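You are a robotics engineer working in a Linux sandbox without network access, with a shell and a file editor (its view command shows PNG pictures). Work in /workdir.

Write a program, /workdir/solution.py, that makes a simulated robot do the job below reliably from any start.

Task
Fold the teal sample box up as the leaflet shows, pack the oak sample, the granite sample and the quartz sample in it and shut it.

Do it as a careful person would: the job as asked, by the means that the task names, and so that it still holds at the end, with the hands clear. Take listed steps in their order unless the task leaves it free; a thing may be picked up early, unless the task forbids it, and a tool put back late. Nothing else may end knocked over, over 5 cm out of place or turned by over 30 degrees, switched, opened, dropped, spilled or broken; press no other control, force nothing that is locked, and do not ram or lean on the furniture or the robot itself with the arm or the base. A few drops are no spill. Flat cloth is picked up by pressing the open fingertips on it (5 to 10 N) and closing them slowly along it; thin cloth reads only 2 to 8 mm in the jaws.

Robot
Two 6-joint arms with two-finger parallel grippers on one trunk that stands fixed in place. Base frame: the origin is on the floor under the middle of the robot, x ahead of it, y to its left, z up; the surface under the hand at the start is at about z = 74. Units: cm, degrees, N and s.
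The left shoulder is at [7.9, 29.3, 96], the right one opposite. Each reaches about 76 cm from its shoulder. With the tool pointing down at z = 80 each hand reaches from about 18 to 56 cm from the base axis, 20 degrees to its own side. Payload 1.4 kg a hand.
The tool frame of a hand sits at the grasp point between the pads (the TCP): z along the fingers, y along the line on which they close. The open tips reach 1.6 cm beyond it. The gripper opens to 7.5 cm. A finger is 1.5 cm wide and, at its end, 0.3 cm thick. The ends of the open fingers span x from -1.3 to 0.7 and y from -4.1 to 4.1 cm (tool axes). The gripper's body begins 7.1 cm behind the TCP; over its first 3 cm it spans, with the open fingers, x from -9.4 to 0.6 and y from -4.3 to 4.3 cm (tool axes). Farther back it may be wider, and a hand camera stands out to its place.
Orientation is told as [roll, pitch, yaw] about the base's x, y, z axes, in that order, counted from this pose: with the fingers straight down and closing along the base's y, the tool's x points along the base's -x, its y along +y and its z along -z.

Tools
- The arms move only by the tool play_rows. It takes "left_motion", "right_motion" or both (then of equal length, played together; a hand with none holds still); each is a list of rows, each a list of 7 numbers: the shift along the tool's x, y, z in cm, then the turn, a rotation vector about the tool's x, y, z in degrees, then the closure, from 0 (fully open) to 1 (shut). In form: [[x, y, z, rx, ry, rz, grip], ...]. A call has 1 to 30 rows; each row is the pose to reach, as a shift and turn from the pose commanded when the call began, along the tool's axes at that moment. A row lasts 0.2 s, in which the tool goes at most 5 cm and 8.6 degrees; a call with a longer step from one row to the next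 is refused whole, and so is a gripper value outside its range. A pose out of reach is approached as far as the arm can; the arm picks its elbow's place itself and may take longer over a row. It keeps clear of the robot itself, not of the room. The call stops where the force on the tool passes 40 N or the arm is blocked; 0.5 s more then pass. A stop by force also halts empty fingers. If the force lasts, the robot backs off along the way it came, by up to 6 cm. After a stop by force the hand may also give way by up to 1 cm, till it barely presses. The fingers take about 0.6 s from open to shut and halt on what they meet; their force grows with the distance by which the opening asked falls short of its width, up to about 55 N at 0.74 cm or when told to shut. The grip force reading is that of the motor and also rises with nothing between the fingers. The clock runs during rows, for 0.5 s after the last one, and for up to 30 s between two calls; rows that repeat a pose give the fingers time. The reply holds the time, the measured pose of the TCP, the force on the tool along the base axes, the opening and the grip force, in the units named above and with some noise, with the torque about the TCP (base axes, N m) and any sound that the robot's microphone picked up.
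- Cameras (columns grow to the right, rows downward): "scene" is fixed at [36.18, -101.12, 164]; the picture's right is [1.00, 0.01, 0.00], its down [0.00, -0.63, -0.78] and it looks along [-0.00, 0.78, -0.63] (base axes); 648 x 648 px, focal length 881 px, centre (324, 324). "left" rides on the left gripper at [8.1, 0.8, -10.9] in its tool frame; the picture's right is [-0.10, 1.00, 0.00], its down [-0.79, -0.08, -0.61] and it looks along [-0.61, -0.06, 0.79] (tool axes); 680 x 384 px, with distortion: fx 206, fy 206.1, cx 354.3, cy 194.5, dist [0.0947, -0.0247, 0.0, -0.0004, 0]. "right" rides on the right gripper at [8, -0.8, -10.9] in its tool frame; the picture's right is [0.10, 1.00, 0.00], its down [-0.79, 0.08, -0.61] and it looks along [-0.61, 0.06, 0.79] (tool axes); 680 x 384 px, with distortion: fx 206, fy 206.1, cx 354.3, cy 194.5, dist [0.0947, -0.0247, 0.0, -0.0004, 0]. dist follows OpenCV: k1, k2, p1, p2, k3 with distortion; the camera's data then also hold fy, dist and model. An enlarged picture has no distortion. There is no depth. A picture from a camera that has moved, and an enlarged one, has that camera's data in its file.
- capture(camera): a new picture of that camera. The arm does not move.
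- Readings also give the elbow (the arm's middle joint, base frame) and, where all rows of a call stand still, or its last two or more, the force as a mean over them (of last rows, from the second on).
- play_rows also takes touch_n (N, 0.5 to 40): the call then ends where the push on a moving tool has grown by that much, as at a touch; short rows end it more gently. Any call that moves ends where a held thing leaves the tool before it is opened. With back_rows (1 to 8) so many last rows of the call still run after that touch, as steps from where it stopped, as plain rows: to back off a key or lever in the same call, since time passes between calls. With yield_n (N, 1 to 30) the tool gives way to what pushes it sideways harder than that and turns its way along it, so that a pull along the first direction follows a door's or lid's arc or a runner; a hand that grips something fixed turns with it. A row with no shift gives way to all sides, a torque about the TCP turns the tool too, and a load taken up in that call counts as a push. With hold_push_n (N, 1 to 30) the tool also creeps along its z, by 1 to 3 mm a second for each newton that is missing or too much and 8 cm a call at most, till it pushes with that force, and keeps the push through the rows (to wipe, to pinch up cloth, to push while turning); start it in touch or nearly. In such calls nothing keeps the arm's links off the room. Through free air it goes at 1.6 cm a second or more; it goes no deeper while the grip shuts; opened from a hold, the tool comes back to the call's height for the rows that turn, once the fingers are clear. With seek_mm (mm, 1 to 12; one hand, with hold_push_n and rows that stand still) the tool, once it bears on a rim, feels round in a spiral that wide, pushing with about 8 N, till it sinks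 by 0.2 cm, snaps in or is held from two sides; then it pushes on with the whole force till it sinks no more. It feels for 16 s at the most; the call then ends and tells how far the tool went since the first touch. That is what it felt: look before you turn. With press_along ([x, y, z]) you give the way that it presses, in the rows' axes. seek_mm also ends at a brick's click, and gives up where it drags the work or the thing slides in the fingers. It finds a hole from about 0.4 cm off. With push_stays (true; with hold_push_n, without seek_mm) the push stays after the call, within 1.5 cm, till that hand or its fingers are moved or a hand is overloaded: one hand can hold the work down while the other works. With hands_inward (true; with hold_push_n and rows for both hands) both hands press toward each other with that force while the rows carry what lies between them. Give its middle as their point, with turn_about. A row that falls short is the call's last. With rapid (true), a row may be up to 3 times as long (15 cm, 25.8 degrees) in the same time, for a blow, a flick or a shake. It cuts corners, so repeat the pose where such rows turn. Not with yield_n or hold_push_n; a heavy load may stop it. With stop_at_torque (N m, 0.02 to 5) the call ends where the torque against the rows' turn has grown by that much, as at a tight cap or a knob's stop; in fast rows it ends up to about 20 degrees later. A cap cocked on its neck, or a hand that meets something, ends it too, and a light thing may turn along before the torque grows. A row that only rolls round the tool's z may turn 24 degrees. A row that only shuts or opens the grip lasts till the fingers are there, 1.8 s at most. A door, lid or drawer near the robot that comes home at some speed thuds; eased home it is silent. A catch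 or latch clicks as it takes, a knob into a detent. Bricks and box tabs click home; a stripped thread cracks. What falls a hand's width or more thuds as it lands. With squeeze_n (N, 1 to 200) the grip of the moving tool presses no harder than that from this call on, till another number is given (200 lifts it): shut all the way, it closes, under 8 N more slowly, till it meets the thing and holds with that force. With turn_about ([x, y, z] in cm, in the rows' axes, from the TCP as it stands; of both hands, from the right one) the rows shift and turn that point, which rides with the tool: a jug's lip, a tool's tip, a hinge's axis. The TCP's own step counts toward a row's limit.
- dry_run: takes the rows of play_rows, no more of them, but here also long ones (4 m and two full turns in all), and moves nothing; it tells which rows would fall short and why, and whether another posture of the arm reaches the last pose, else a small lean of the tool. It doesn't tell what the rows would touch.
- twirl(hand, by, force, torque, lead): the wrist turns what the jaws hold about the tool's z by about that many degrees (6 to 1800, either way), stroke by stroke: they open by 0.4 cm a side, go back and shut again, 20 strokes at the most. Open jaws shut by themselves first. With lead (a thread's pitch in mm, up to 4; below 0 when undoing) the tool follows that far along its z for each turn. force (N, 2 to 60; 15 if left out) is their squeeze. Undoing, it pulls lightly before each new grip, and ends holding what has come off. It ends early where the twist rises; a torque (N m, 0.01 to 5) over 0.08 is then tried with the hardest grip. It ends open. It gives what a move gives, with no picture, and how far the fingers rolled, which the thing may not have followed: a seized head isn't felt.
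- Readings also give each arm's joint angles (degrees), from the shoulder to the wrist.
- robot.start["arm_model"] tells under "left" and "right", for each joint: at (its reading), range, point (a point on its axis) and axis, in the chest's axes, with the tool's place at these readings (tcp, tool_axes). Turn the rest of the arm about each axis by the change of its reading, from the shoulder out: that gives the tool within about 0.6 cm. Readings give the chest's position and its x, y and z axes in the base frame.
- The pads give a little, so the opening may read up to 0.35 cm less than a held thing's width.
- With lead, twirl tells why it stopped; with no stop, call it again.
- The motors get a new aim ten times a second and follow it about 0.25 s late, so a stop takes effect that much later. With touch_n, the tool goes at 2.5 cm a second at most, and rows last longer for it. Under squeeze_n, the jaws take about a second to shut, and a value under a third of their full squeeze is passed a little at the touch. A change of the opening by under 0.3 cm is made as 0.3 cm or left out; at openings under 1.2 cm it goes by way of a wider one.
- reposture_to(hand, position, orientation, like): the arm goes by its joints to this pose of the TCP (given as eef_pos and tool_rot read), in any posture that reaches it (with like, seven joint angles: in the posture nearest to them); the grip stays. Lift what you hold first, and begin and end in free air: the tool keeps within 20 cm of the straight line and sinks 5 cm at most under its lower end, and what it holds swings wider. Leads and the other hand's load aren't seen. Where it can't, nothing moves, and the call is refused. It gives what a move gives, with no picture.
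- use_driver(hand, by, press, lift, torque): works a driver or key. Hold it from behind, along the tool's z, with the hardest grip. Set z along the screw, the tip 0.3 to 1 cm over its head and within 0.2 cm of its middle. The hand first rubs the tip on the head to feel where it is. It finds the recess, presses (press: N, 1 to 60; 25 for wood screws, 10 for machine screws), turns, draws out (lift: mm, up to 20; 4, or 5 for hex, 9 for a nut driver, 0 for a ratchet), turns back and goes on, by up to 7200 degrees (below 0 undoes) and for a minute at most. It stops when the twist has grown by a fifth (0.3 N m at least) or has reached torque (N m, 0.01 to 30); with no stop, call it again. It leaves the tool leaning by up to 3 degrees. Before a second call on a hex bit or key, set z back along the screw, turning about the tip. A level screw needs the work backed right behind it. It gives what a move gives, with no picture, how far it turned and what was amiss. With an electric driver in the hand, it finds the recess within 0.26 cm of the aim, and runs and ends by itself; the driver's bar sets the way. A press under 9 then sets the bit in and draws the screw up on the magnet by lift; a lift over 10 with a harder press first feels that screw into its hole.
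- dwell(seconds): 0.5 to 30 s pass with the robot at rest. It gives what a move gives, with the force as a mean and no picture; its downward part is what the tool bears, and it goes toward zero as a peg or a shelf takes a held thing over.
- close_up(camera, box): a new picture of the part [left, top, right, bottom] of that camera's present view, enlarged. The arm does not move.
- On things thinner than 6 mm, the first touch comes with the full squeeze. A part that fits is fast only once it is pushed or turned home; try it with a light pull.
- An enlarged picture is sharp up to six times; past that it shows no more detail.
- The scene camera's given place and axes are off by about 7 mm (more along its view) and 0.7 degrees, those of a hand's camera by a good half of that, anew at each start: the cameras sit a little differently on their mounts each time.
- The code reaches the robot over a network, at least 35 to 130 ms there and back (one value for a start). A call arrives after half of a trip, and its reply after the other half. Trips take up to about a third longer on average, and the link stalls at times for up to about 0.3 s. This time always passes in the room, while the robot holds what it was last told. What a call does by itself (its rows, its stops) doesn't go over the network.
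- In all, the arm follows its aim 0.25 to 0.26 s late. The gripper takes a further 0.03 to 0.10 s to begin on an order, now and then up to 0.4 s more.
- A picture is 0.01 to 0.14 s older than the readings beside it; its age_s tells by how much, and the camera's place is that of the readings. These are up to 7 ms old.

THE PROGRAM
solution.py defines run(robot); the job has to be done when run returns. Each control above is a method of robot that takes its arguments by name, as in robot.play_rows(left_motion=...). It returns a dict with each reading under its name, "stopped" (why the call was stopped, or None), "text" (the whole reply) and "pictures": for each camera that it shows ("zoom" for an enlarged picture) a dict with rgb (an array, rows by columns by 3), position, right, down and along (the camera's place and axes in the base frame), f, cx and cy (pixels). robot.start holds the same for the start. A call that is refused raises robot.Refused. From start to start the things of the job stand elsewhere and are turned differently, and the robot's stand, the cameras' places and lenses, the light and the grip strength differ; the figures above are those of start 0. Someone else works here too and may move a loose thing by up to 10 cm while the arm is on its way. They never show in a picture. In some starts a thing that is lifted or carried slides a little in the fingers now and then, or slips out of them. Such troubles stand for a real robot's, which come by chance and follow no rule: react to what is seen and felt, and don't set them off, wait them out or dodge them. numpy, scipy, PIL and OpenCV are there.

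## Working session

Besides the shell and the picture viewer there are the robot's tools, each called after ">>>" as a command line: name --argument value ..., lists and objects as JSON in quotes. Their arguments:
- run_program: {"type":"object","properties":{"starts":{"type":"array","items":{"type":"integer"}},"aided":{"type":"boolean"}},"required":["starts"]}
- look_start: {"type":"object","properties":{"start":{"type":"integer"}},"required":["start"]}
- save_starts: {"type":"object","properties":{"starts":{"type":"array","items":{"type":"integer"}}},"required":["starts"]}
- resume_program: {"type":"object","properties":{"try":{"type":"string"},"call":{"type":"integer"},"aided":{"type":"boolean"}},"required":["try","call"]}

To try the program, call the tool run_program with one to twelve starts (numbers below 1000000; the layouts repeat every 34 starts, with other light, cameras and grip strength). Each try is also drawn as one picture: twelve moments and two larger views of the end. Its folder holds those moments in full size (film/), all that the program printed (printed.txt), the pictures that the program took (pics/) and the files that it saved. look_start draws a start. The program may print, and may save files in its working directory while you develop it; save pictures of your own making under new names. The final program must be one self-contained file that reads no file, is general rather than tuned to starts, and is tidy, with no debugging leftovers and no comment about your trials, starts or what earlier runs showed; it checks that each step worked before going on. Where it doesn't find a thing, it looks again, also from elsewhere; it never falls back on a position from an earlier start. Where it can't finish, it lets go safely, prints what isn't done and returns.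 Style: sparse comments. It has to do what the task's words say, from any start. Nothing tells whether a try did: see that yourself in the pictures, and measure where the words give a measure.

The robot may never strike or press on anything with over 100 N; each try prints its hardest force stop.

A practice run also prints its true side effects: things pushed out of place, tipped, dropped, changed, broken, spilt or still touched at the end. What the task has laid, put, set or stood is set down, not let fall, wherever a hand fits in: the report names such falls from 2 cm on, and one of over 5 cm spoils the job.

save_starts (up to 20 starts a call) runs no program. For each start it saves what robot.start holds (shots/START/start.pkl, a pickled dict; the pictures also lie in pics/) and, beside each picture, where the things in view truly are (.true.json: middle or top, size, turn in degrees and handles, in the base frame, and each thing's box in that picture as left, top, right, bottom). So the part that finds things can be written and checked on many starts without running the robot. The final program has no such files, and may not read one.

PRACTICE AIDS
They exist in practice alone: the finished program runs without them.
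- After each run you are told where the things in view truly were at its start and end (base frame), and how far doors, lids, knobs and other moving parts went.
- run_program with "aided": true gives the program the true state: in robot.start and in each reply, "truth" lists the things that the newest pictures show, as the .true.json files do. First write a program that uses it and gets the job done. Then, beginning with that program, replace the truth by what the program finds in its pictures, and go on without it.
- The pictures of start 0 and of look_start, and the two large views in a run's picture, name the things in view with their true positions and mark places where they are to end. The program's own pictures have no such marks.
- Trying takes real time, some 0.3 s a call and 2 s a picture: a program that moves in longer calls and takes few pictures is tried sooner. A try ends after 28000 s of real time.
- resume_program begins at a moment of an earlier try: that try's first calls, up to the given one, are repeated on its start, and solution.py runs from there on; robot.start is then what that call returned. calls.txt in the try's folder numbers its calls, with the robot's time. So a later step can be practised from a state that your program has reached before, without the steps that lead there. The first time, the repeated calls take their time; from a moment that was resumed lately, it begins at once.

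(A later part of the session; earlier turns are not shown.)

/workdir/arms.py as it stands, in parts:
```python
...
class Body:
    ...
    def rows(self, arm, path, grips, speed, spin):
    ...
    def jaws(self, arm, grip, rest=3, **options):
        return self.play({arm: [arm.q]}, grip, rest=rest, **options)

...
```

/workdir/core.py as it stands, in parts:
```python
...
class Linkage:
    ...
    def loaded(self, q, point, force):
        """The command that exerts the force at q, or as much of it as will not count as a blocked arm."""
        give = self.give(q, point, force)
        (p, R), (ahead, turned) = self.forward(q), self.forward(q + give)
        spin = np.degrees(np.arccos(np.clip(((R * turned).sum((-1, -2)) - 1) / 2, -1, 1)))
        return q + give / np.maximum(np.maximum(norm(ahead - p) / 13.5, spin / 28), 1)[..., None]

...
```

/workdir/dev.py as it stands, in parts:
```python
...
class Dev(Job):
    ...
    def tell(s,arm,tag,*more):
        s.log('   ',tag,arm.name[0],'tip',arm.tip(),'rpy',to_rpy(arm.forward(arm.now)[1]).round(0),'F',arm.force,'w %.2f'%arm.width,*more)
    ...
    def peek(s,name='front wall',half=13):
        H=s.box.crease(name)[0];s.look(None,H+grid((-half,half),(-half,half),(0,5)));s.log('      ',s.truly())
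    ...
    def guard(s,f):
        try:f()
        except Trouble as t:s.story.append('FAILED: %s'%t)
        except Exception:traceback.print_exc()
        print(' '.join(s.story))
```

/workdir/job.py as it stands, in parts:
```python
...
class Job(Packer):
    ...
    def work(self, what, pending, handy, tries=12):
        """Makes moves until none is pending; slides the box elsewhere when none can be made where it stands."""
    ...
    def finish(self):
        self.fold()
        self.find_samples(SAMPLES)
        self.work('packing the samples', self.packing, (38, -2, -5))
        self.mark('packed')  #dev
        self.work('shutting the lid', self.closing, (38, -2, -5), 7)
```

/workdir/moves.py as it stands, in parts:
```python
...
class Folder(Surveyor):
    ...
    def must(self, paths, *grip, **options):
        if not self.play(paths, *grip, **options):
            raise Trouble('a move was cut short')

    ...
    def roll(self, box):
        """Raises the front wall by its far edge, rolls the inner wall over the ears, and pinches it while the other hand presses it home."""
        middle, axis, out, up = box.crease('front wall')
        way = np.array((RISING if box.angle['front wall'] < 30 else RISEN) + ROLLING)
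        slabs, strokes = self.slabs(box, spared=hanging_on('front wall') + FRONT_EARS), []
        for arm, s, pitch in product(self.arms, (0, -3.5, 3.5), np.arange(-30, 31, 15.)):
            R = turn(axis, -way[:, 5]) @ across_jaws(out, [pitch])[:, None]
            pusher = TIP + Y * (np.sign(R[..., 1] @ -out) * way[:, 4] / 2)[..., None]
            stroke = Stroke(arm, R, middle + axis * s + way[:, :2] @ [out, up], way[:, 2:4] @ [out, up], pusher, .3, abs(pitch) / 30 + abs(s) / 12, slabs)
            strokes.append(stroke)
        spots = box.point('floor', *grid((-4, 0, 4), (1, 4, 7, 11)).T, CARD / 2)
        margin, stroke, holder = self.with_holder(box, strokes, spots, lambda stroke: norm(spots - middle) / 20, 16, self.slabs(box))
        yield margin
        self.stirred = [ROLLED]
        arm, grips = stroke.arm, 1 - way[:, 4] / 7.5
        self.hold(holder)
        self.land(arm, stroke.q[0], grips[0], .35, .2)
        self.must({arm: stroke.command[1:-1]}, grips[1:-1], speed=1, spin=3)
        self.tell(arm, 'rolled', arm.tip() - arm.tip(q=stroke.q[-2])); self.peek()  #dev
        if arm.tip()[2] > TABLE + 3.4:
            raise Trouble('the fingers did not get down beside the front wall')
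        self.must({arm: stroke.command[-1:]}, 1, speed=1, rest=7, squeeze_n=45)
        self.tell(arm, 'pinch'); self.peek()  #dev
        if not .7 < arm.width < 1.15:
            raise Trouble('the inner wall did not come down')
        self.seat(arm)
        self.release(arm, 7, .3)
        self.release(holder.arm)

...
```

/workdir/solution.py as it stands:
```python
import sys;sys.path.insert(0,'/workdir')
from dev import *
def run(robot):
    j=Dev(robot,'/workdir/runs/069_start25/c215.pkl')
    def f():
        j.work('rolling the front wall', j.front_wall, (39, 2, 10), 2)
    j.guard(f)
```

```bash
cd /workdir; cat runs/072_start25/log.txt | cut -c1-230
```

```text
215 rolling the front wall [('roll', None)] [1.3]
215 > roll 
218 confirm 0.92 [-0.1  0.2 -0. ]
222     hold r tip [44.  -8.6 74. ] rpy [ 12.   7. -29.] F [ 0.3  0.2 14.4] w 0.00 [43.9 -8.3 74.3]
228     rolled l tip [44.2 -0.1 75.8] rpy [ -1. -14.  -4.] F [-1.9  1.3  2.8] w 2.43 [-0.3 -0.1  0. ]
229        TRUE [ 43.8  -7.8 176. ] ls 90 rs 91 lfe 90 rfe 90 lbe -18 rbe -43 fw 88 wt 82 iw 74
230     pinch l tip [44.3  0.5 75.9] rpy [ -0. -14.  -4.] F [ 1.  -0.4  2.6] w 0.84
231        TRUE [ 43.8  -7.8 176. ] ls 90 rs 91 lfe 90 rfe 90 lbe -18 rbe -43 fw 90 wt 69 iw 111
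232     eased l tip [44.3  0.5 75.9] rpy [ -0. -14.  -4.] F [ 1.8 -1.1  2. ] w 0.84 42.6
233        TRUE [ 43.8  -7.8 176. ] ls 90 rs 91 lfe 90 rfe 90 lbe -18 rbe -43 fw 90 wt 69 iw 111
234     eased l tip [44.3  0.5 75.9] rpy [ -0. -14.  -4.] F [ 1.9 -1.1  2.1] w 0.84 42.6
235        TRUE [ 43.8  -7.8 176. ] ls 90 rs 91 lfe 90 rfe 90 lbe -18 rbe -43 fw 90 wt 69 iw 111
236     seating l tip [44.2  0.7 75.7] rpy [ -0. -14.  -4.] F [ 0.6  0.2 10. ] w 0.84 42.8 None
237        TRUE [ 43.8  -7.8 176. ] ls 90 rs 91 lfe 90 rfe 90 lbe -18 rbe -43 fw 90 wt 69 iw 111
238     seating l tip [44.1  0.7 75.7] rpy [  0. -14.  -4.] F [-0.2  0.2 18.3] w 0.84 42.6 None
239        TRUE [ 43.8  -7.8 176. ] ls 90 rs 91 lfe 90 rfe 90 lbe -18 rbe -43 fw 90 wt 69 iw 111
240     seating l tip [43.9  0.9 75.4] rpy [  1. -13.  -4.] F [-1.1  0.6 25.3] w 0.84 42.8 None
241        TRUE [ 43.8  -7.8 176. ] ls 90 rs 91 lfe 90 rfe 90 lbe -18 rbe -43 fw 90 wt 69 iw 111
253   seen 0.80 [ 43.9  -7.3 176. ] ls 90(0.9) rs 93(1.0) lfe 87(0.7) rfe 88(0.6) lbe -19(0.8) rbe -42(0.9) fw 53(0.8) wt 36(0.2) iw 51(0.3) TRUE [ 43.8  -7.8 176. ] ls 90 rs 91 lfe 88 rfe 90 lbe -18 rbe -43 fw 52 wt 42 iw 66
253 rolling the front wall [('roll', None)] [2.3]
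253 > roll 
256 confirm 0.75 [-0.1  0.2  0. ]
260     hold r tip [ 43.4 -11.6  73.9] rpy [ 14.  -0. -60.] F [ 0.5  0.6 13.9] w 0.00 [ 43.6 -11.3  74.3]
266     rolled l tip [40.7  0.  75.4] rpy [-1.  0. -4.] F [-1.6  0.6  1.9] w 2.47 [-0.2 -0.2 -0.3]
267        TRUE [ 43.8  -7.9 177. ] ls 91 rs 92 lfe 90 rfe 90 lbe -18 rbe -43 fw 88 wt 59 iw 99
268     pinch l tip [40.8  0.7 75.4] rpy [ 0.  0. -4.] F [ 1. -1. -0.] w 0.84
269        TRUE [ 43.8  -7.9 177. ] ls 91 rs 92 lfe 90 rfe 90 lbe -18 rbe -43 fw 90 wt 69 iw 111
270     eased l tip [40.8  0.7 75.4] rpy [ 0.  0. -4.] F [ 0.8 -1.1 -0.2] w 0.84 42.5
271        TRUE [ 43.8  -7.9 177. ] ls 91 rs 92 lfe 90 rfe 90 lbe -18 rbe -43 fw 90 wt 69 iw 111
272     eased l tip [40.8  0.7 75.4] rpy [ 0.  0. -4.] F [ 0.9 -1.1 -0.3] w 0.84 42.4
273        TRUE [ 43.8  -7.9 177. ] ls 91 rs 92 lfe 90 rfe 90 lbe -18 rbe -43 fw 90 wt 69 iw 111
274     seating l tip [40.8  0.8 75.3] rpy [ 1.  0. -4.] F [ 0.4  0.4 11.3] w 0.84 42.2 None
275        TRUE [ 43.8  -7.9 177. ] ls 91 rs 92 lfe 90 rfe 90 lbe -18 rbe -43 fw 90 wt 69 iw 111
276     seating l tip [40.8  0.8 75.2] rpy [ 1.  0. -4.] F [-1.8  0.9 18.3] w 0.84 42.8 None
277        TRUE [ 43.8  -7.9 176. ] ls 91 rs 92 lfe 90 rfe 90 lbe -18 rbe -43 fw 90 wt 69 iw 111
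278     seating l tip [40.7  0.9 75.1] rpy [ 1.  0. -4.] F [ 0.4 -0.3 25.1] w 0.84 42.9 None
279        TRUE [ 43.8  -7.9 176. ] ls 91 rs 92 lfe 90 rfe 90 lbe -18 rbe -43 fw 90 wt 69 iw 111
291   seen 0.80 [ 43.8  -7.4 176.4] ls 91(0.9) rs 92(1.0) lfe 87(0.8) rfe 88(0.5) lbe -19(0.8) rbe -42(0.8) fw 54(0.7) wt 35(0.2) iw 50(0.3) TRUE [ 43.8  -7.9 176. ] ls 90 rs 92 lfe 89 rfe 90 lbe -18 rbe -43 fw 52 wt 42 iw 66
```

```bash
cd /workdir && ls runs/068_start25 runs/067_start25; cat runs/068_start25/solution.py 2>/dev/null; sed -n 255,282p runs/068_start25/calls.txt; grep -n "sq" runs/067_start25/log.txt | cut -c1-160; sed -n 228,242p runs/072_start25/calls.txt
```

```text
runs/067_start25:
calls.txt
film
film.png
log.txt
pics
pinch.pkl
printed.txt
shots.pkl
solution.py

runs/068_start25:
calls.txt
film
film.png
log.txt
pics
printed.txt
shots.pkl
solution.py
import sys;sys.path.insert(0,'/workdir')
from dev import *
def run(robot):
    j=Dev(robot,'/workdir/runs/067_start25/pinch.pkl')
    def f():
        stroke,holder=j.kept;arm=stroke.arm
        def show(t):j.tell(arm,t,j.reply[arm.name+'_grasp_force'],j.reply.get('heard'));j.peek()
        j.must({arm:stroke.command[14:]},1,speed=1,rest=8,squeeze_n=34);show('sq34')
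        for n in(200,15,8,3):j.jaws(arm,1,8,squeeze_n=n);show('sq%d'%n)
        for f in(14,24):j.must({arm:[arm.loaded(stroke.q[14],stroke.points[14],-Z*f)]},speed=1);show('push%d'%f)
        j.play({arm:[arm.now]})
        for w in(1.3,1.7,2.2):j.jaws(arm,1-w/7.5,squeeze_n=200);show('w%.1f'%w)
    j.guard(f)
255 432.7 s play_rows
256 432.7 s close_up
257 435.1 s play_rows
258 435.1 s close_up
259 437.7 s play_rows
260 437.8 s close_up
261 440.1 s play_rows
262 440.2 s close_up
263 442.6 s play_rows
264 442.6 s close_up
265 445.0 s play_rows
266 445.0 s close_up
267 447.4 s play_rows
268 447.4 s close_up
269 449.2 s play_rows
270 449.4 s close_up
271 451.4 s play_rows
272 451.4 s close_up
273 452.8 s play_rows
274 454.1 s play_rows
275 454.2 s close_up
276 455.6 s play_rows
277 455.6 s close_up
278 457.2 s play_rows
279 457.2 s close_up
33:259     sq10 l tip [44.   0.4 74.8] rpy [-1. -8. -4.] F [ 1.7 -2.1  2.7] w 2.43 9.6 None
35:261     sq14 l tip [44.   0.4 74.8] rpy [-1. -8. -4.] F [ 1.6 -1.7  2.9] w 2.43 9.7 None
37:263     sq20 l tip [44.   0.5 74.8] rpy [-1. -8. -4.] F [ 0.6 -0.1  2.1] w 2.28 16.5 None
39:265     sq8 l tip [44.   0.5 74.8] rpy [-1. -8. -4.] F [-0.1 -0.1  2.1] w 2.28 5.5 None
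228 405.9 s play_rows
229 406.0 s close_up
230 408.4 s play_rows
231 408.4 s close_up
232 410.4 s play_rows
233 410.4 s close_up
234 412.4 s play_rows
235 412.4 s close_up
236 414.6 s play_rows
237 414.7 s close_up
238 416.2 s play_rows
239 416.3 s close_up
240 417.9 s play_rows
241 417.9 s close_up
242 419.1 s play_rows
```

```bash
cd /workdir
cat > solution.py <<'E'
import sys;sys.path.insert(0,'/workdir')
from dev import *
class T(Dev):
    def seat(j,arm):
        def show(t):j.tell(arm,t,j.reply[arm.name+'_grasp_force'],j.reply.get('heard'),j.reply['text'][-200:].replace('\n','|') if 0 else '')
        for n,rest in((15,12),(200,6),(15,6),(8,6),(30,8),(8,8),(200,6),(8,6),(45,8),(15,8),(8,8),(200,6),(12,6)):
            j.jaws(arm,1,rest,squeeze_n=n);show('sq%d/%d'%(n,rest))
        j.peek()
        q, tip = arm.now, arm.tip()
        for force in (12, 19, 26):
            j.must({arm: [arm.loaded(q, tip, -Z * force)]}, speed=1);show('push');j.peek()
def run(robot):
    j=T(robot,'/workdir/runs/069_start25/c215.pkl')
    def f():
        j.work('rolling the front wall', j.front_wall, (39, 2, 10), 2)
    j.guard(f)
E
```

```text
(no output)
```

>>> resume_program --try "069_start25" --call 215 --aided true

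```text
start 25: the program ran to its end; ended at 531 s after 96 calls; force stops 0; side effects: none; picture: runs/073_start25/film.png
truly, at the start (base frame, cm): teal sample box middle [43.9, -6.8, 74.1], turned 176.0 degrees; oak sample middle [32.9, 24.1, 75.0], turned -172.0 degrees; teal sample box inside top [43.9, -6.9, 74.3], turned 176.0 degrees; granite sample middle [25.8, -47.2, 75.0], turned 180.0 degrees; quartz sample middle [39.5, -45.6, 75.0], turned -164.0 degrees; teal sample box right lid wing middle [31.5, -27.1, 74.1], turned to 0.0 degrees (shut 90.0, open 0.0); teal sample box lid flap middle [42.0, -37.1, 74.1], turned to 0.0 degrees (shut 90.0, open 0.0); teal sample box lid middle [42.6, -27.4, 74.1], turned to 0.0 degrees (shut 90.0, open 0.0); teal sample box right back ear middle [31.2, -16.5, 74.1], turned to 0.0 degrees (shut 90.0, open 0.0); teal sample box back wall middle [43.3, -17.4, 74.1], turned to -0.0 degrees (shut 90.0, open 0.0); teal sample box left lid wing middle [53.6, -28.5, 74.1], turned to 0.0 degrees (shut 90.0, open 0.0); teal sample box right side middle [31.8, -6.0, 74.1], turned to 0.0 degrees (shut 90.0, open 0.0); teal sample box inner wall middle [45.0, 9.4, 74.1], turned to 0.0 degrees (shut 90.0, open 0.0); teal sample box right front ear middle [32.6, 4.7, 74.1], turned to -0.0 degrees (shut 90.0, open 0.0); teal sample box wall top middle [44.8, 6.6, 74.1], turned to -0.0 degrees (shut 90.0, open 0.0); teal sample box left back ear middle [55.3, -18.1, 74.1], turned to 0.0 degrees (shut 90.0, open 0.0)
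truly, at the end (base frame, cm): teal sample box middle [43.8, -7.9, 74.2], turned 176.0 degrees; oak sample middle [32.9, 24.1, 75.0], turned -172.0 degrees; teal sample box inside top [43.8, -8.1, 74.3], turned 176.0 degrees; granite sample middle [25.8, -47.2, 75.0], turned 180.0 degrees; quartz sample middle [39.5, -45.6, 75.0], turned -164.0 degrees; teal sample box right lid wing middle [31.4, -28.2, 74.2], turned to 0.3 degrees (shut 90.0, open 0.0); teal sample box right back ear middle [31.7, -17.0, 76.6], turned to -43.2 degrees (shut 90.0, open 0.0); teal sample box lid middle [42.5, -28.6, 74.2], turned to -0.0 degrees (shut 90.0, open 0.0); teal sample box lid flap middle [41.9, -38.2, 74.1], turned to 0.0 degrees (shut 90.0, open 0.0); teal sample box back wall middle [43.1, -18.5, 74.2], turned to 0.0 degrees (shut 90.0, open 0.0); teal sample box right side middle [34.2, -7.3, 76.6], turned to 91.5 degrees (shut 90.0, open 0.0); teal sample box left lid wing middle [53.6, -29.6, 74.2], turned to 0.0 degrees (shut 90.0, open 0.0); teal sample box left back ear middle [53.6, -19.0, 76.6], turned to -17.8 degrees (shut 90.0, open 0.0); teal sample box wall top middle [44.5, 3.2, 78.4], turned to 44.3 degrees (shut 90.0, open 0.0); teal sample box inner wall middle [44.3, 0.9, 79.4], turned to 66.2 degrees (shut 90.0, open 0.0); teal sample box right front ear middle [37.6, 0.3, 76.5], turned to 89.5 degrees (shut 90.0, open 0.0)
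truly, parts that move: teal sample box right lid wing turns from 90 (shut) to 0 (open) degrees: 0 at the start, 0 to 0.3 on the way, 0.3 at the end; teal sample box lid flap turns from 90 (shut) to 0 (open) degrees: 0 at the start, 0 to 0 on the way, 0 at the end; teal sample box lid turns from 90 (shut) to 0 (open) degrees: 0 at the start, 0 to 0 on the way, -0 at the end; teal sample box right back ear turns from 90 (shut) to 0 (open) degrees: 0 at the start, -43.2 to 0 on the way, -43.2 at the end; teal sample box back wall turns from 90 (shut) to 0 (open) degrees: -0 at the start, -0 to -0 on the way, 0 at the end; teal sample box left lid wing turns from 90 (shut) to 0 (open) degrees: 0 at the start, 0 to 0 on the way, 0 at the end; teal sample box right side turns from 90 (shut) to 0 (open) degrees: 0 at the start, 0 to 91.6 on the way, 91.5 at the end; teal sample box inner wall turns from 90 (shut) to 0 (open) degrees: 0 at the start, 0 to 111.5 on the way, 66.2 at the end
ro- ro- FAILED: rolling the front wall
```

```bash
cd /workdir; cat runs/073_start25/log.txt | cut -c1-170
```

```text
215 rolling the front wall [('roll', None)] [1.3]
215 > roll 
218 confirm 0.93 [-0.1  0.2  0. ]
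222     hold r tip [43.9 -8.6 74. ] rpy [ 12.   7. -29.] F [-0.3  0.5 15.4] w 0.00 [43.9 -8.3 74.3]
228     rolled l tip [44.2 -0.1 75.8] rpy [ -1. -14.  -4.] F [-1.7  0.8  2.7] w 2.51 [-0.3 -0.2  0. ]
229        TRUE [ 43.8  -7.8 176. ] ls 90 rs 92 lfe 90 rfe 90 lbe -18 rbe -43 fw 88 wt 86 iw 69
230     pinch l tip [44.3  0.6 75.9] rpy [ -0. -14.  -4.] F [0.4 0.4 2.1] w 0.84
231        TRUE [ 43.8  -7.8 176. ] ls 90 rs 91 lfe 90 rfe 90 lbe -18 rbe -43 fw 90 wt 69 iw 111
232     sq15/12 l tip [44.3  0.6 75.9] rpy [ -0. -14.  -4.] F [ 1.4 -1.   1.5] w 0.84 42.0 None 
233     sq200/6 l tip [44.3  0.6 75.9] rpy [ -0. -14.  -4.] F [ 1.2 -1.   1.5] w 0.84 42.4 None 
234     sq15/6 l tip [44.3  0.6 75.9] rpy [ -0. -14.  -4.] F [ 1.3 -0.9  1.6] w 0.84 42.2 None 
235     sq8/6 l tip [44.3  0.6 75.9] rpy [ -0. -14.  -4.] F [ 1.3 -0.8  1.5] w 0.84 42.7 None 
236     sq30/8 l tip [44.3  0.6 75.9] rpy [ -0. -14.  -4.] F [ 1.3 -0.8  1.4] w 0.84 43.0 None 
237     sq8/8 l tip [44.3  0.6 75.9] rpy [ -0. -14.  -4.] F [ 1.1 -0.8  1.4] w 0.84 42.7 None 
238     sq200/6 l tip [44.3  0.6 75.9] rpy [ -0. -14.  -4.] F [ 1.  -0.9  1.3] w 0.84 42.7 None 
239     sq8/6 l tip [44.4  0.6 75.9] rpy [ -0. -14.  -4.] F [ 1.1 -0.7  1.4] w 0.84 42.4 None 
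240     sq45/8 l tip [44.4  0.6 75.9] rpy [ -0. -14.  -4.] F [ 1.4 -0.7  1.2] w 0.84 42.5 None 
241     sq15/8 l tip [44.4  0.6 75.9] rpy [ -0. -14.  -4.] F [ 0.9 -0.8  1.2] w 0.84 42.2 None 
242     sq8/8 l tip [44.4  0.6 75.9] rpy [ -0. -14.  -4.] F [ 0.8 -0.8  1.1] w 0.84 42.5 None 
243     sq200/6 l tip [44.4  0.6 75.9] rpy [ -0. -14.  -4.] F [ 1.1 -0.8  1.2] w 0.84 42.5 None 
244     sq12/6 l tip [44.4  0.6 75.9] rpy [ -0. -14.  -4.] F [ 0.9 -0.8  1.2] w 0.84 43.2 None 
245        TRUE [ 43.8  -7.8 176. ] ls 90 rs 91 lfe 90 rfe 90 lbe -18 rbe -43 fw 90 wt 69 iw 111
246     push l tip [44.2  0.7 75.8] rpy [ -0. -14.  -4.] F [-0.5  0.3 10.9] w 0.84 42.6 None 
247        TRUE [ 43.8  -7.8 176. ] ls 90 rs 91 lfe 90 rfe 90 lbe -18 rbe -43 fw 90 wt 69 iw 111
248     push l tip [44.1  0.8 75.7] rpy [  0. -14.  -4.] F [-0.1  0.2 18.7] w 0.84 42.7 None 
249        TRUE [ 43.8  -7.8 176. ] ls 90 rs 91 lfe 90 rfe 90 lbe -18 rbe -43 fw 90 wt 69 iw 111
250     push l tip [43.9  0.9 75.4] rpy [  1. -14.  -4.] F [ 0.8 -0.5 24.6] w 0.84 42.6 None 
251        TRUE [ 43.8  -7.8 176. ] ls 90 rs 91 lfe 90 rfe 90 lbe -18 rbe -43 fw 90 wt 69 iw 111
263   seen 0.80 [ 43.9  -7.3 175.9] ls 91(0.9) rs 92(1.0) lfe 87(0.5) rfe 88(0.7) lbe -19(0.9) rbe -42(0.9) fw 58(0.6) iw 80(0.3) TRUE [ 43.8  -7.8 176. ] ls 90 rs 91 lfe
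263 rolling the front wall [('roll', None)] [2.3]
263 > roll 
266 confirm 0.73 [-0.2  0.2  0.1]
270     hold r tip [ 43.5 -11.6  73.9] rpy [ 14.  -0. -60.] F [ 1.3 -0.2 13.3] w 0.00 [ 43.7 -11.3  74.3]
276     rolled l tip [40.7  0.  75.4] rpy [-1.  0. -4.] F [-1.8  0.9  1.7] w 2.58 [-0.3 -0.3 -0.4]
277        TRUE [ 43.8  -7.9 176. ] ls 91 rs 92 lfe 90 rfe 90 lbe -18 rbe -43 fw 88 wt 60 iw 97
278     pinch l tip [40.8  0.8 75.4] rpy [ 0.  0. -4.] F [-0.9  0.2 -1. ] w 0.84
279        TRUE [ 43.8  -7.9 176. ] ls 91 rs 92 lfe 90 rfe 90 lbe -18 rbe -43 fw 90 wt 69 iw 111
280     sq15/12 l tip [40.8  0.8 75.4] rpy [ 0.  0. -4.] F [-1.3  0.7 -1.1] w 0.84 42.4 None 
281     sq200/6 l tip [40.8  0.8 75.4] rpy [ 0.  0. -4.] F [-1.2  0.8 -1.3] w 0.84 42.9 None 
282     sq15/6 l tip [40.8  0.8 75.4] rpy [ 0.  0. -4.] F [-1.4  0.8 -1.6] w 0.84 43.3 None 
283     sq8/6 l tip [40.8  0.8 75.4] rpy [ 0.  0. -4.] F [-1.4  0.5 -1.4] w 0.84 41.7 None 
284     sq30/8 l tip [40.8  0.8 75.4] rpy [ 0.  0. -4.] F [-1.4  0.7 -1.4] w 0.84 42.5 None 
285     sq8/8 l tip [40.8  0.8 75.4] rpy [ 0.  0. -4.] F [-1.4  0.5 -1.3] w 0.84 42.9 None 
286     sq200/6 l tip [40.8  0.8 75.4] rpy [ 0.  0. -4.] F [-1.3  0.6 -1.2] w 0.84 42.1 None 
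287     sq8/6 l tip [40.8  0.8 75.4] rpy [ 0.  0. -4.] F [-1.3  0.6 -1.1] w 0.84 43.0 None 
288     sq45/8 l tip [40.8  0.8 75.4] rpy [ 0.  0. -4.] F [-1.2  0.5 -1.2] w 0.84 42.2 None 
289     sq15/8 l tip [40.8  0.8 75.4] rpy [ 0.  0. -4.] F [-1.5  0.5 -1.2] w 0.84 42.4 None 
290     sq8/8 l tip [40.8  0.8 75.4] rpy [ 0.  0. -4.] F [-1.   0.5 -1.1] w 0.84 42.4 None 
291     sq200/6 l tip [40.8  0.8 75.4] rpy [ 0.  0. -4.] F [-0.9  0.4 -1. ] w 0.84 42.3 None 
292     sq12/6 l tip [40.8  0.8 75.4] rpy [ 0.  0. -4.] F [-1.2  0.3 -1.2] w 0.84 42.2 None 
293        TRUE [ 43.8  -7.9 176. ] ls 91 rs 92 lfe 90 rfe 90 lbe -18 rbe -43 fw 90 wt 69 iw 112
294     push l tip [40.9  0.9 75.3] rpy [ 0.  0. -4.] F [ 0.8 -1.2 11.6] w 0.84 42.2 None 
295        TRUE [ 43.8  -7.9 176. ] ls 91 rs 92 lfe 90 rfe 90 lbe -18 rbe -43 fw 90 wt 68 iw 112
296     push l tip [40.8  0.9 75.2] rpy [ 0.  0. -4.] F [-0.3  0.5 18. ] w 0.84 41.5 None 
297        TRUE [ 43.8  -7.9 176. ] ls 91 rs 92 lfe 90 rfe 90 lbe -18 rbe -43 fw 90 wt 68 iw 112
298     push l tip [40.7  0.9 75.1] rpy [ 1.  0. -4.] F [ 0.1 -0.2 25.8] w 0.84 42.2 None 
299        TRUE [ 43.8  -7.9 176. ] ls 91 rs 92 lfe 90 rfe 90 lbe -18 rbe -43 fw 90 wt 69 iw 112
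311   seen 0.81 [ 43.8  -7.4 176.3] ls 91(0.9) rs 92(1.0) lfe 87(0.5) rfe 88(0.7) lbe -19(0.9) rbe -42(0.9) fw 58(0.4) iw 80(0.4) TRUE [ 43.8  -7.9 176. ] ls 90 rs 92 lfe
```

```bash
cd /workdir
sed -i 's/rest=7, squeeze_n=45)/rest=7)/' moves.py
cat > solution.py <<'E'
import sys;sys.path.insert(0,'/workdir')
from dev import *
class T(Dev):
    def seat(j,arm):
        def show(t):j.tell(arm,t,j.reply[arm.name+'_grasp_force'],j.reply.get('heard'))
        show('pinch')
        for w,n in((0,8),(0,200),(0,15),(0,8),(0,200),(.7,200),(0,200),(.9,200),(0,200),(.8,200)):
            j.jaws(arm,1-w/7.5,6,squeeze_n=n);show('w%.2f sq%d'%(w,n))
        j.peek()
        q, tip = arm.now, arm.tip()
        for force in (12, 19, 26):
            j.must({arm: [arm.loaded(q, tip, -Z * force)]}, speed=1);show('push');j.peek()
def run(robot):
    j=T(robot,'/workdir/runs/069_start25/c215.pkl')
    def f():
        j.work('rolling the front wall', j.front_wall, (39, 2, 10), 3)
    j.guard(f)
E
```

```text
(no output)
```

>>> resume_program --try "069_start25" --call 215 --aided true

```text
start 25: the program ran to its end; ended at 585 s after 140 calls; force stops 0; side effects: none; picture: runs/074_start25/film.png
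truly, at the start (base frame, cm): teal sample box middle [43.9, -6.8, 74.1], turned 176.0 degrees; oak sample middle [32.9, 24.1, 75.0], turned -172.0 degrees; teal sample box inside top [43.9, -6.9, 74.3], turned 176.0 degrees; granite sample middle [25.8, -47.2, 75.0], turned 180.0 degrees; quartz sample middle [39.5, -45.6, 75.0], turned -164.0 degrees; teal sample box right lid wing middle [31.5, -27.1, 74.1], turned to 0.0 degrees (shut 90.0, open 0.0); teal sample box lid flap middle [42.0, -37.1, 74.1], turned to 0.0 degrees (shut 90.0, open 0.0); teal sample box lid middle [42.6, -27.4, 74.1], turned to 0.0 degrees (shut 90.0, open 0.0); teal sample box right back ear middle [31.2, -16.5, 74.1], turned to 0.0 degrees (shut 90.0, open 0.0); teal sample box back wall middle [43.3, -17.4, 74.1], turned to -0.0 degrees (shut 90.0, open 0.0); teal sample box left lid wing middle [53.6, -28.5, 74.1], turned to 0.0 degrees (shut 90.0, open 0.0); teal sample box right side middle [31.8, -6.0, 74.1], turned to 0.0 degrees (shut 90.0, open 0.0); teal sample box inner wall middle [45.0, 9.4, 74.1], turned to 0.0 degrees (shut 90.0, open 0.0); teal sample box right front ear middle [32.6, 4.7, 74.1], turned to -0.0 degrees (shut 90.0, open 0.0); teal sample box wall top middle [44.8, 6.6, 74.1], turned to -0.0 degrees (shut 90.0, open 0.0); teal sample box left back ear middle [55.3, -18.1, 74.1], turned to 0.0 degrees (shut 90.0, open 0.0)
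truly, at the end (base frame, cm): teal sample box middle [43.6, -7.4, 74.2], turned 177.0 degrees; oak sample middle [32.9, 24.1, 75.0], turned -172.0 degrees; teal sample box inside top [43.6, -7.6, 74.3], turned 177.0 degrees; granite sample middle [25.8, -47.2, 75.0], turned 180.0 degrees; quartz sample middle [39.5, -45.6, 75.0], turned -164.0 degrees; teal sample box right lid wing middle [31.3, -27.7, 74.2], turned to 0.2 degrees (shut 90.0, open 0.0); teal sample box right back ear middle [31.6, -16.5, 76.7], turned to -43.2 degrees (shut 90.0, open 0.0); teal sample box lid middle [42.4, -28.1, 74.1], turned to 0.0 degrees (shut 90.0, open 0.0); teal sample box lid flap middle [41.8, -37.7, 74.2], turned to 0.0 degrees (shut 90.0, open 0.0); teal sample box back wall middle [43.0, -18.0, 74.2], turned to -0.0 degrees (shut 90.0, open 0.0); teal sample box right side middle [34.1, -6.8, 76.6], turned to 91.8 degrees (shut 90.0, open 0.0); teal sample box left lid wing middle [53.4, -29.1, 74.2], turned to 0.1 degrees (shut 90.0, open 0.0); teal sample box left back ear middle [53.5, -18.5, 76.6], turned to -17.8 degrees (shut 90.0, open 0.0); teal sample box wall top middle [44.3, 3.7, 78.4], turned to 36.4 degrees (shut 90.0, open 0.0); teal sample box inner wall middle [44.2, 1.5, 79.6], turned to 68.5 degrees (shut 90.0, open 0.0); teal sample box right front ear middle [37.5, 0.8, 76.5], turned to 89.6 degrees (shut 90.0, open 0.0)
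truly, parts that move: teal sample box right lid wing turns from 90 (shut) to 0 (open) degrees: 0 at the start, 0 to 0.3 on the way, 0.2 at the end; teal sample box lid flap turns from 90 (shut) to 0 (open) degrees: 0 at the start, 0 to 0 on the way, 0 at the end; teal sample box lid turns from 90 (shut) to 0 (open) degrees: 0 at the start, 0 to 0.1 on the way, 0 at the end; teal sample box right back ear turns from 90 (shut) to 0 (open) degrees: 0 at the start, -43.2 to 0 on the way, -43.2 at the end; teal sample box back wall turns from 90 (shut) to 0 (open) degrees: -0 at the start, -0.1 to -0 on the way, -0 at the end; teal sample box left lid wing turns from 90 (shut) to 0 (open) degrees: 0 at the start, 0 to 0.1 on the way, 0.1 at the end; teal sample box right side turns from 90 (shut) to 0 (open) degrees: 0 at the start, 0 to 92.2 on the way, 91.8 at the end; teal sample box inner wall turns from 90 (shut) to 0 (open) degrees: 0 at the start, 0 to 118 on the way, 68.5 at the end
ro- ro- ro- FAILED: rolling the front wall
```

```bash
cd /workdir; cat runs/074_start25/log.txt | cut -c1-200
```

```text
215 rolling the front wall [('roll', None)] [1.3]
215 > roll 
218 confirm 0.91 [-0.1  0.2 -0. ]
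222     hold r tip [44.  -8.6 74. ] rpy [ 13.   7. -30.] F [ 0.3  0.5 13.5] w 0.00 [43.9 -8.3 74.3]
228     rolled l tip [44.2 -0.1 75.8] rpy [ -1. -14.  -4.] F [-1.5  0.8  3. ] w 2.43 [-0.3 -0.1  0. ]
229        TRUE [ 43.8  -7.8 176. ] ls 90 rs 91 lfe 90 rfe 90 lbe -18 rbe -43 fw 88 wt 82 iw 74
230     pinch l tip [44.2  0.5 75.9] rpy [ -0. -14.  -4.] F [ 1.1 -0.9  1.7] w 0.84
231        TRUE [ 43.9  -7.8 176. ] ls 90 rs 91 lfe 90 rfe 90 lbe -18 rbe -43 fw 90 wt 69 iw 111
231     pinch l tip [44.2  0.5 75.9] rpy [ -0. -14.  -4.] F [ 1.1 -0.9  1.7] w 0.84 58.8 None
232     w0.00 sq8 l tip [44.2  0.5 75.9] rpy [ -0. -14.  -4.] F [ 0.9 -0.6  0.8] w 0.91 9.9 None
233     w0.00 sq200 l tip [44.2  0.5 75.9] rpy [ -0. -14.  -4.] F [ 1.  -0.7  1.2] w 0.84 58.8 None
234     w0.00 sq15 l tip [44.3  0.6 75.9] rpy [ -0. -14.  -4.] F [ 1.1 -0.7  0.9] w 0.87 18.0 None
235     w0.00 sq8 l tip [44.3  0.6 75.9] rpy [ -0. -14.  -4.] F [ 0.7 -0.6  1. ] w 0.91 7.6 None
236     w0.00 sq200 l tip [44.3  0.6 75.9] rpy [ -0. -14.  -4.] F [ 1.1 -1.1  1.2] w 0.84 58.9 None
237     w0.70 sq200 l tip [44.3  0.6 75.9] rpy [ -0. -14.  -4.] F [ 0.5 -0.6  0.6] w 0.91 15.1 None
238     w0.00 sq200 l tip [44.3  0.6 75.9] rpy [ -0. -14.  -4.] F [ 0.7 -0.5  0.9] w 0.84 58.9 None
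239     w0.90 sq200 l tip [44.4  0.6 75.9] rpy [  0. -15.  -4.] F [ 0.3 -0.2  1.4] w 0.91 5.9 None
240     w0.00 sq200 l tip [44.4  0.6 75.9] rpy [  0. -15.  -4.] F [ 1.1 -0.7  1.3] w 0.84 59.0 None
241     w0.80 sq200 l tip [44.4  0.6 75.9] rpy [  0. -15.  -4.] F [ 1.1 -0.9  1.5] w 0.84 58.8 None
242        TRUE [ 43.9  -7.8 176. ] ls 90 rs 91 lfe 90 rfe 90 lbe -18 rbe -43 fw 90 wt 69 iw 111
243     push l tip [44.3  0.7 75.7] rpy [  0. -14.  -4.] F [ 0.7 -0.2 11.2] w 0.84 59.1 None
244        TRUE [ 43.8  -7.8 176. ] ls 90 rs 91 lfe 90 rfe 90 lbe -18 rbe -43 fw 90 wt 69 iw 111
245     push l tip [44.2  0.7 75.6] rpy [  0. -14.  -4.] F [ 1.  -0.8 18.4] w 0.84 58.9 None
246        TRUE [ 43.8  -7.8 176. ] ls 90 rs 91 lfe 90 rfe 90 lbe -18 rbe -43 fw 90 wt 69 iw 111
247     push l tip [44.   0.9 75.4] rpy [  1. -14.  -4.] F [-0.4  0.7 25.1] w 0.84 58.8 None
248        TRUE [ 43.8  -7.8 176. ] ls 90 rs 91 lfe 90 rfe 90 lbe -18 rbe -43 fw 90 wt 69 iw 111
260   seen 0.81 [ 43.9  -7.3 176. ] ls 90(0.9) rs 93(1.0) lfe 87(0.7) rfe 87(0.6) lbe -19(0.9) rbe -42(0.9) fw 58(0.5) iw 81(0.3) TRUE [ 43.8  -7.8 176. ] ls 89 rs 91 lfe 88 rfe 90 lbe -18 rbe -43 fw 
260 rolling the front wall [('roll', None)] [2.3]
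260 > roll 
263 confirm 0.75 [-0.1  0.2  0.1]
267     hold r tip [ 43.4 -11.6  73.9] rpy [ 14.  -1. -60.] F [ 0.9  0.1 13.7] w 0.00 [ 43.6 -11.3  74.3]
272   !! ['stopped in row 28 (left hand): the held thing left the tool; the commanded pose is now the measured one'] stopped in row 28 (left hand): the held thing left the tool; the commanded pose is 
273     rolled l tip [40.9  0.3 75.4] rpy [-0.  0. -4.] F [-1.6  0.2  1.5] w 2.47 [ 0.  -0.  -0.3]
274        TRUE [ 44.   -7.7 176. ] ls 91 rs 92 lfe 90 rfe 90 lbe -18 rbe -43 fw 88 wt 59 iw 99
275     pinch l tip [40.9  0.5 75.4] rpy [-0. -0. -4.] F [ 0.9 -0.8  0.2] w 0.84
276        TRUE [ 43.9  -8.2 176. ] ls 91 rs 92 lfe 90 rfe 90 lbe -18 rbe -43 fw 90 wt 68 iw 112
276     pinch l tip [40.9  0.5 75.4] rpy [-0. -0. -4.] F [ 0.9 -0.8  0.2] w 0.84 50.1 None
277     w0.00 sq8 l tip [41.   0.5 75.4] rpy [-0. -0. -4.] F [ 1.7 -1.2  0.1] w 0.91 10.1 None
278     w0.00 sq200 l tip [40.9  0.6 75.4] rpy [-0. -0. -4.] F [ 0.7 -0.5 -0.7] w 0.84 59.2 None
279     w0.00 sq15 l tip [40.9  0.6 75.4] rpy [-0. -0. -4.] F [ 0.7 -1.  -0.2] w 0.87 18.2 None
280     w0.00 sq8 l tip [40.9  0.6 75.4] rpy [-0. -0. -4.] F [ 1.5 -1.  -0.1] w 0.91 6.8 None
281     w0.00 sq200 l tip [40.9  0.6 75.4] rpy [-0. -0. -4.] F [ 1.  -1.  -0.4] w 0.84 58.7 None
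282     w0.70 sq200 l tip [40.9  0.6 75.4] rpy [-0. -0. -4.] F [ 0.6 -0.7 -0.1] w 0.87 15.1 None
283     w0.00 sq200 l tip [40.9  0.6 75.4] rpy [ 0. -0. -4.] F [ 1.2 -0.9 -0.2] w 0.84 58.7 None
284     w0.90 sq200 l tip [40.9  0.7 75.4] rpy [ 0. -0. -4.] F [ 0.5 -0.6 -0. ] w 0.91 9.5 None
285     w0.00 sq200 l tip [40.9  0.7 75.4] rpy [ 0. -0. -4.] F [ 0.8 -0.7 -0. ] w 0.84 59.1 None
286     w0.80 sq200 l tip [40.9  0.7 75.4] rpy [ 0. -0. -4.] F [ 0.5 -0.7  0. ] w 0.84 58.2 None
287        TRUE [ 43.9  -8.1 176. ] ls 91 rs 92 lfe 90 rfe 90 lbe -18 rbe -43 fw 90 wt 69 iw 111
288     push l tip [40.9  0.7 75.3] rpy [ 0. -0. -4.] F [-2.4  1.3 11.3] w 0.84 59.0 None
289        TRUE [ 43.9  -8.1 176. ] ls 91 rs 92 lfe 90 rfe 90 lbe -18 rbe -43 fw 90 wt 69 iw 111
290     push l tip [40.9  0.8 75.2] rpy [ 0. -0. -4.] F [ 0.8 -0.9 18.4] w 0.84 59.4 None
291        TRUE [ 43.9  -8.1 176. ] ls 91 rs 92 lfe 90 rfe 90 lbe -18 rbe -43 fw 90 wt 69 iw 111
292     push l tip [40.8  0.8 75.1] rpy [ 1. -0. -4.] F [-2.2  0.6 26.1] w 0.84 59.1 None
293        TRUE [ 43.9  -8.1 176. ] ls 91 rs 92 lfe 90 rfe 90 lbe -18 rbe -43 fw 90 wt 69 iw 111
307   seen 0.82 [ 43.9  -7.3 175.7] ls 91(0.9) rs 92(1.0) lfe 87(0.7) rfe 88(0.5) lbe -18(0.9) rbe -42(0.9) fw 59(0.6) iw 80(0.4) TRUE [ 43.9  -7.9 176. ] ls 90 rs 92 lfe 89 rfe 90 lbe -18 rbe -43 fw 
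307 rolling the front wall [('roll', None)] [2.2]
307 > roll 
310 confirm 0.70 [-0.1  0.3 -0.1]
314     hold r tip [ 43.7 -11.6  74.1] rpy [13. -8. -1.] F [ 0.7  0.3 12.9] w 0.00 [ 43.6 -11.3  74.3]
320   !! ['stopped in row 3 (left hand): the held thing left the tool; the commanded pose is now the measured one'] stopped in row 3 (left hand): the held thing left the tool; the commanded pose is no
321     rolled l tip [43.9 -0.1 75.6] rpy [ -1. -14.  -4.] F [-1.5 -0.2  1.6] w 2.51 [-0.6 -0.1 -0.2]
322        TRUE [ 43.9  -8.1 176. ] ls 90 rs 92 lfe 90 rfe 90 lbe -18 rbe -43 fw 88 wt 56 iw 104
323     pinch l tip [44.   0.4 75.6] rpy [  0. -14.  -4.] F [ 0.3 -1.   0.8] w 0.84
324        TRUE [ 43.9  -8.1 176. ] ls 90 rs 92 lfe 90 rfe 90 lbe -18 rbe -43 fw 90 wt 62 iw 118
324     pinch l tip [44.   0.4 75.6] rpy [  0. -14.  -4.] F [ 0.3 -1.   0.8] w 0.84 58.3 None
325     w0.00 sq8 l tip [44.   0.4 75.6] rpy [  0. -14.  -4.] F [ 0.4 -1.1  0.8] w 0.87 10.1 None
326     w0.00 sq200 l tip [44.   0.4 75.6] rpy [  0. -14.  -4.] F [ 0.6 -1.4  1.1] w 0.84 59.0 None
327     w0.00 sq15 l tip [44.   0.4 75.6] rpy [  0. -14.  -4.] F [ 0.7 -1.6  1.1] w 0.87 19.0 None
328     w0.00 sq8 l tip [44.   0.4 75.6] rpy [  0. -14.  -4.] F [ 0.2 -1.3  0.9] w 0.91 7.7 None
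329     w0.00 sq200 l tip [44.   0.4 75.6] rpy [  0. -14.  -4.] F [ 1.  -1.2  1.6] w 0.84 58.5 None
330     w0.70 sq200 l tip [44.   0.4 75.6] rpy [  0. -14.  -4.] F [ 0.5 -1.   1. ] w 0.87 15.0 None
331     w0.00 sq200 l tip [44.   0.4 75.6] rpy [  0. -14.  -4.] F [ 1.3 -1.2  1.5] w 0.84 59.2 None
332     w0.90 sq200 l tip [44.1  0.4 75.5] rpy [  0. -14.  -4.] F [-0.1 -0.7  0.6] w 0.91 3.0 None
333     w0.00 sq200 l tip [44.1  0.4 75.5] rpy [  0. -14.  -4.] F [-0.3 -0.1  0.1] w 0.84 58.9 None
334     w0.80 sq200 l tip [44.1  0.4 75.5] rpy [  0. -14.  -4.] F [-0.2 -0.5  0.1] w 0.84 58.3 None
335        TRUE [ 43.9  -8.1 176. ] ls 90 rs 92 lfe 90 rfe 90 lbe -18 rbe -43 fw 90 wt 64 iw 116
336     push l tip [44.   0.4 75.5] rpy [  0. -14.  -5.] F [ 1.  -0.2 11.1] w 0.84 58.2 None
337        TRUE [ 43.9  -8.1 176. ] ls 90 rs 92 lfe 90 rfe 90 lbe -18 rbe -43 fw 90 wt 64 iw 116
338     push l tip [43.9  0.5 75.4] rpy [  1. -14.  -5.] F [ 0.9 -0.6 18.6] w 0.84 57.7 None
339        TRUE [ 43.9  -8.1 176. ] ls 90 rs 92 lfe 90 rfe 90 lbe -18 rbe -43 fw 90 wt 64 iw 116
340     push l tip [43.7  0.7 75.1] rpy [  1. -14.  -5.] F [-0.3  0.6 24.7] w 0.84 58.3 None
341        TRUE [ 43.9  -8.1 176. ] ls 90 rs 92 lfe 90 rfe 90 lbe -18 rbe -43 fw 90 wt 64 iw 116
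355   seen 0.81 [ 43.6  -6.8 176.5] ls 91(0.9) rs 93(1.0) lfe 87(0.6) rfe 88(0.5) lbe -18(0.9) rbe -43(0.9) fw 54(0.7) wt 35(0.5) iw 50(0.4) TRUE [ 43.6  -7.4 177. ] ls 90 rs 92 lfe 89 rfe 90 lbe -18 
```

```bash
cd /workdir
cat > solution.py <<'E'
import sys;sys.path.insert(0,'/workdir')
from dev import *
def run(robot):
    j=Dev(robot,'/workdir/runs/069_start25/c215.pkl')
    def f():
        j.work('rolling the front wall', j.front_wall, (39, 2, 10), 4)
        j.finish()
    j.guard(f)
E
```

```text
(no output)
```

>>> resume_program --try "069_start25" --call 215 --aided true

```text
start 25: the program ran to its end; ended at 582 s after 153 calls; force stops 0; side effects: none; picture: runs/075_start25/film.png
truly, at the start (base frame, cm): teal sample box middle [43.9, -6.8, 74.1], turned 176.0 degrees; oak sample middle [32.9, 24.1, 75.0], turned -172.0 degrees; teal sample box inside top [43.9, -6.9, 74.3], turned 176.0 degrees; granite sample middle [25.8, -47.2, 75.0], turned 180.0 degrees; quartz sample middle [39.5, -45.6, 75.0], turned -164.0 degrees; teal sample box right lid wing middle [31.5, -27.1, 74.1], turned to 0.0 degrees (shut 90.0, open 0.0); teal sample box lid flap middle [42.0, -37.1, 74.1], turned to 0.0 degrees (shut 90.0, open 0.0); teal sample box lid middle [42.6, -27.4, 74.1], turned to 0.0 degrees (shut 90.0, open 0.0); teal sample box right back ear middle [31.2, -16.5, 74.1], turned to 0.0 degrees (shut 90.0, open 0.0); teal sample box back wall middle [43.3, -17.4, 74.1], turned to -0.0 degrees (shut 90.0, open 0.0); teal sample box left lid wing middle [53.6, -28.5, 74.1], turned to 0.0 degrees (shut 90.0, open 0.0); teal sample box right side middle [31.8, -6.0, 74.1], turned to 0.0 degrees (shut 90.0, open 0.0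); teal sample box inner wall middle [45.0, 9.4, 74.1], turned to 0.0 degrees (shut 90.0, open 0.0); teal sample box right front ear middle [32.6, 4.7, 74.1], turned to -0.0 degrees (shut 90.0, open 0.0); teal sample box wall top middle [44.8, 6.6, 74.1], turned to -0.0 degrees (shut 90.0, open 0.0); teal sample box left back ear middle [55.3, -18.1, 74.1], turned to 0.0 degrees (shut 90.0, open 0.0)
truly, at the end (base frame, cm): teal sample box middle [43.8, -7.3, 74.2], turned 176.0 degrees; oak sample middle [32.9, 24.1, 75.0], turned -172.0 degrees; teal sample box inside top [43.8, -7.5, 74.3], turned 176.0 degrees; granite sample middle [25.8, -47.2, 75.0], turned 180.0 degrees; quartz sample middle [39.5, -45.6, 75.0], turned -164.0 degrees; teal sample box right lid wing middle [31.2, -27.5, 74.2], turned to 0.2 degrees (shut 90.0, open 0.0); teal sample box right back ear middle [31.7, -16.3, 76.7], turned to -43.2 degrees (shut 90.0, open 0.0); teal sample box lid middle [42.3, -28.0, 74.1], turned to 0.0 degrees (shut 90.0, open 0.0); teal sample box lid flap middle [41.6, -37.6, 74.2], turned to 0.0 degrees (shut 90.0, open 0.0); teal sample box back wall middle [43.1, -17.9, 74.2], turned to -0.0 degrees (shut 90.0, open 0.0); teal sample box right side middle [34.3, -6.6, 76.6], turned to 91.8 degrees (shut 90.0, open 0.0); teal sample box left lid wing middle [53.3, -29.1, 74.2], turned to 0.0 degrees (shut 90.0, open 0.0); teal sample box left back ear middle [53.5, -18.5, 76.6], turned to -17.8 degrees (shut 90.0, open 0.0); teal sample box wall top middle [44.7, 3.9, 78.4], turned to 28.0 degrees (shut 90.0, open 0.0); teal sample box inner wall middle [44.5, 1.8, 79.9], turned to 70.7 degrees (shut 90.0, open 0.0); teal sample box right front ear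 middle [37.8, 1.0, 76.5], turned to 89.6 degrees (shut 90.0, open 0.0)
truly, parts that move: teal sample box right lid wing turns from 90 (shut) to 0 (open) degrees: 0 at the start, 0 to 0.3 on the way, 0.2 at the end; teal sample box lid flap turns from 90 (shut) to 0 (open) degrees: 0 at the start, 0 to 0 on the way, 0 at the end; teal sample box lid turns from 90 (shut) to 0 (open) degrees: 0 at the start, 0 to 0 on the way, 0 at the end; teal sample box right back ear turns from 90 (shut) to 0 (open) degrees: 0 at the start, -43.2 to 0 on the way, -43.2 at the end; teal sample box back wall turns from 90 (shut) to 0 (open) degrees: -0 at the start, -0.1 to -0 on the way, -0 at the end; teal sample box left lid wing turns from 90 (shut) to 0 (open) degrees: 0 at the start, 0 to 0 on the way, 0 at the end; teal sample box right side turns from 90 (shut) to 0 (open) degrees: 0 at the start, 0 to 92 on the way, 91.8 at the end; teal sample box inner wall turns from 90 (shut) to 0 (open) degrees: 0 at the start, 0 to 122.7 on the way, 70.7 at the end
ro- ro- ro- ro- FAILED: rolling the front wall
```

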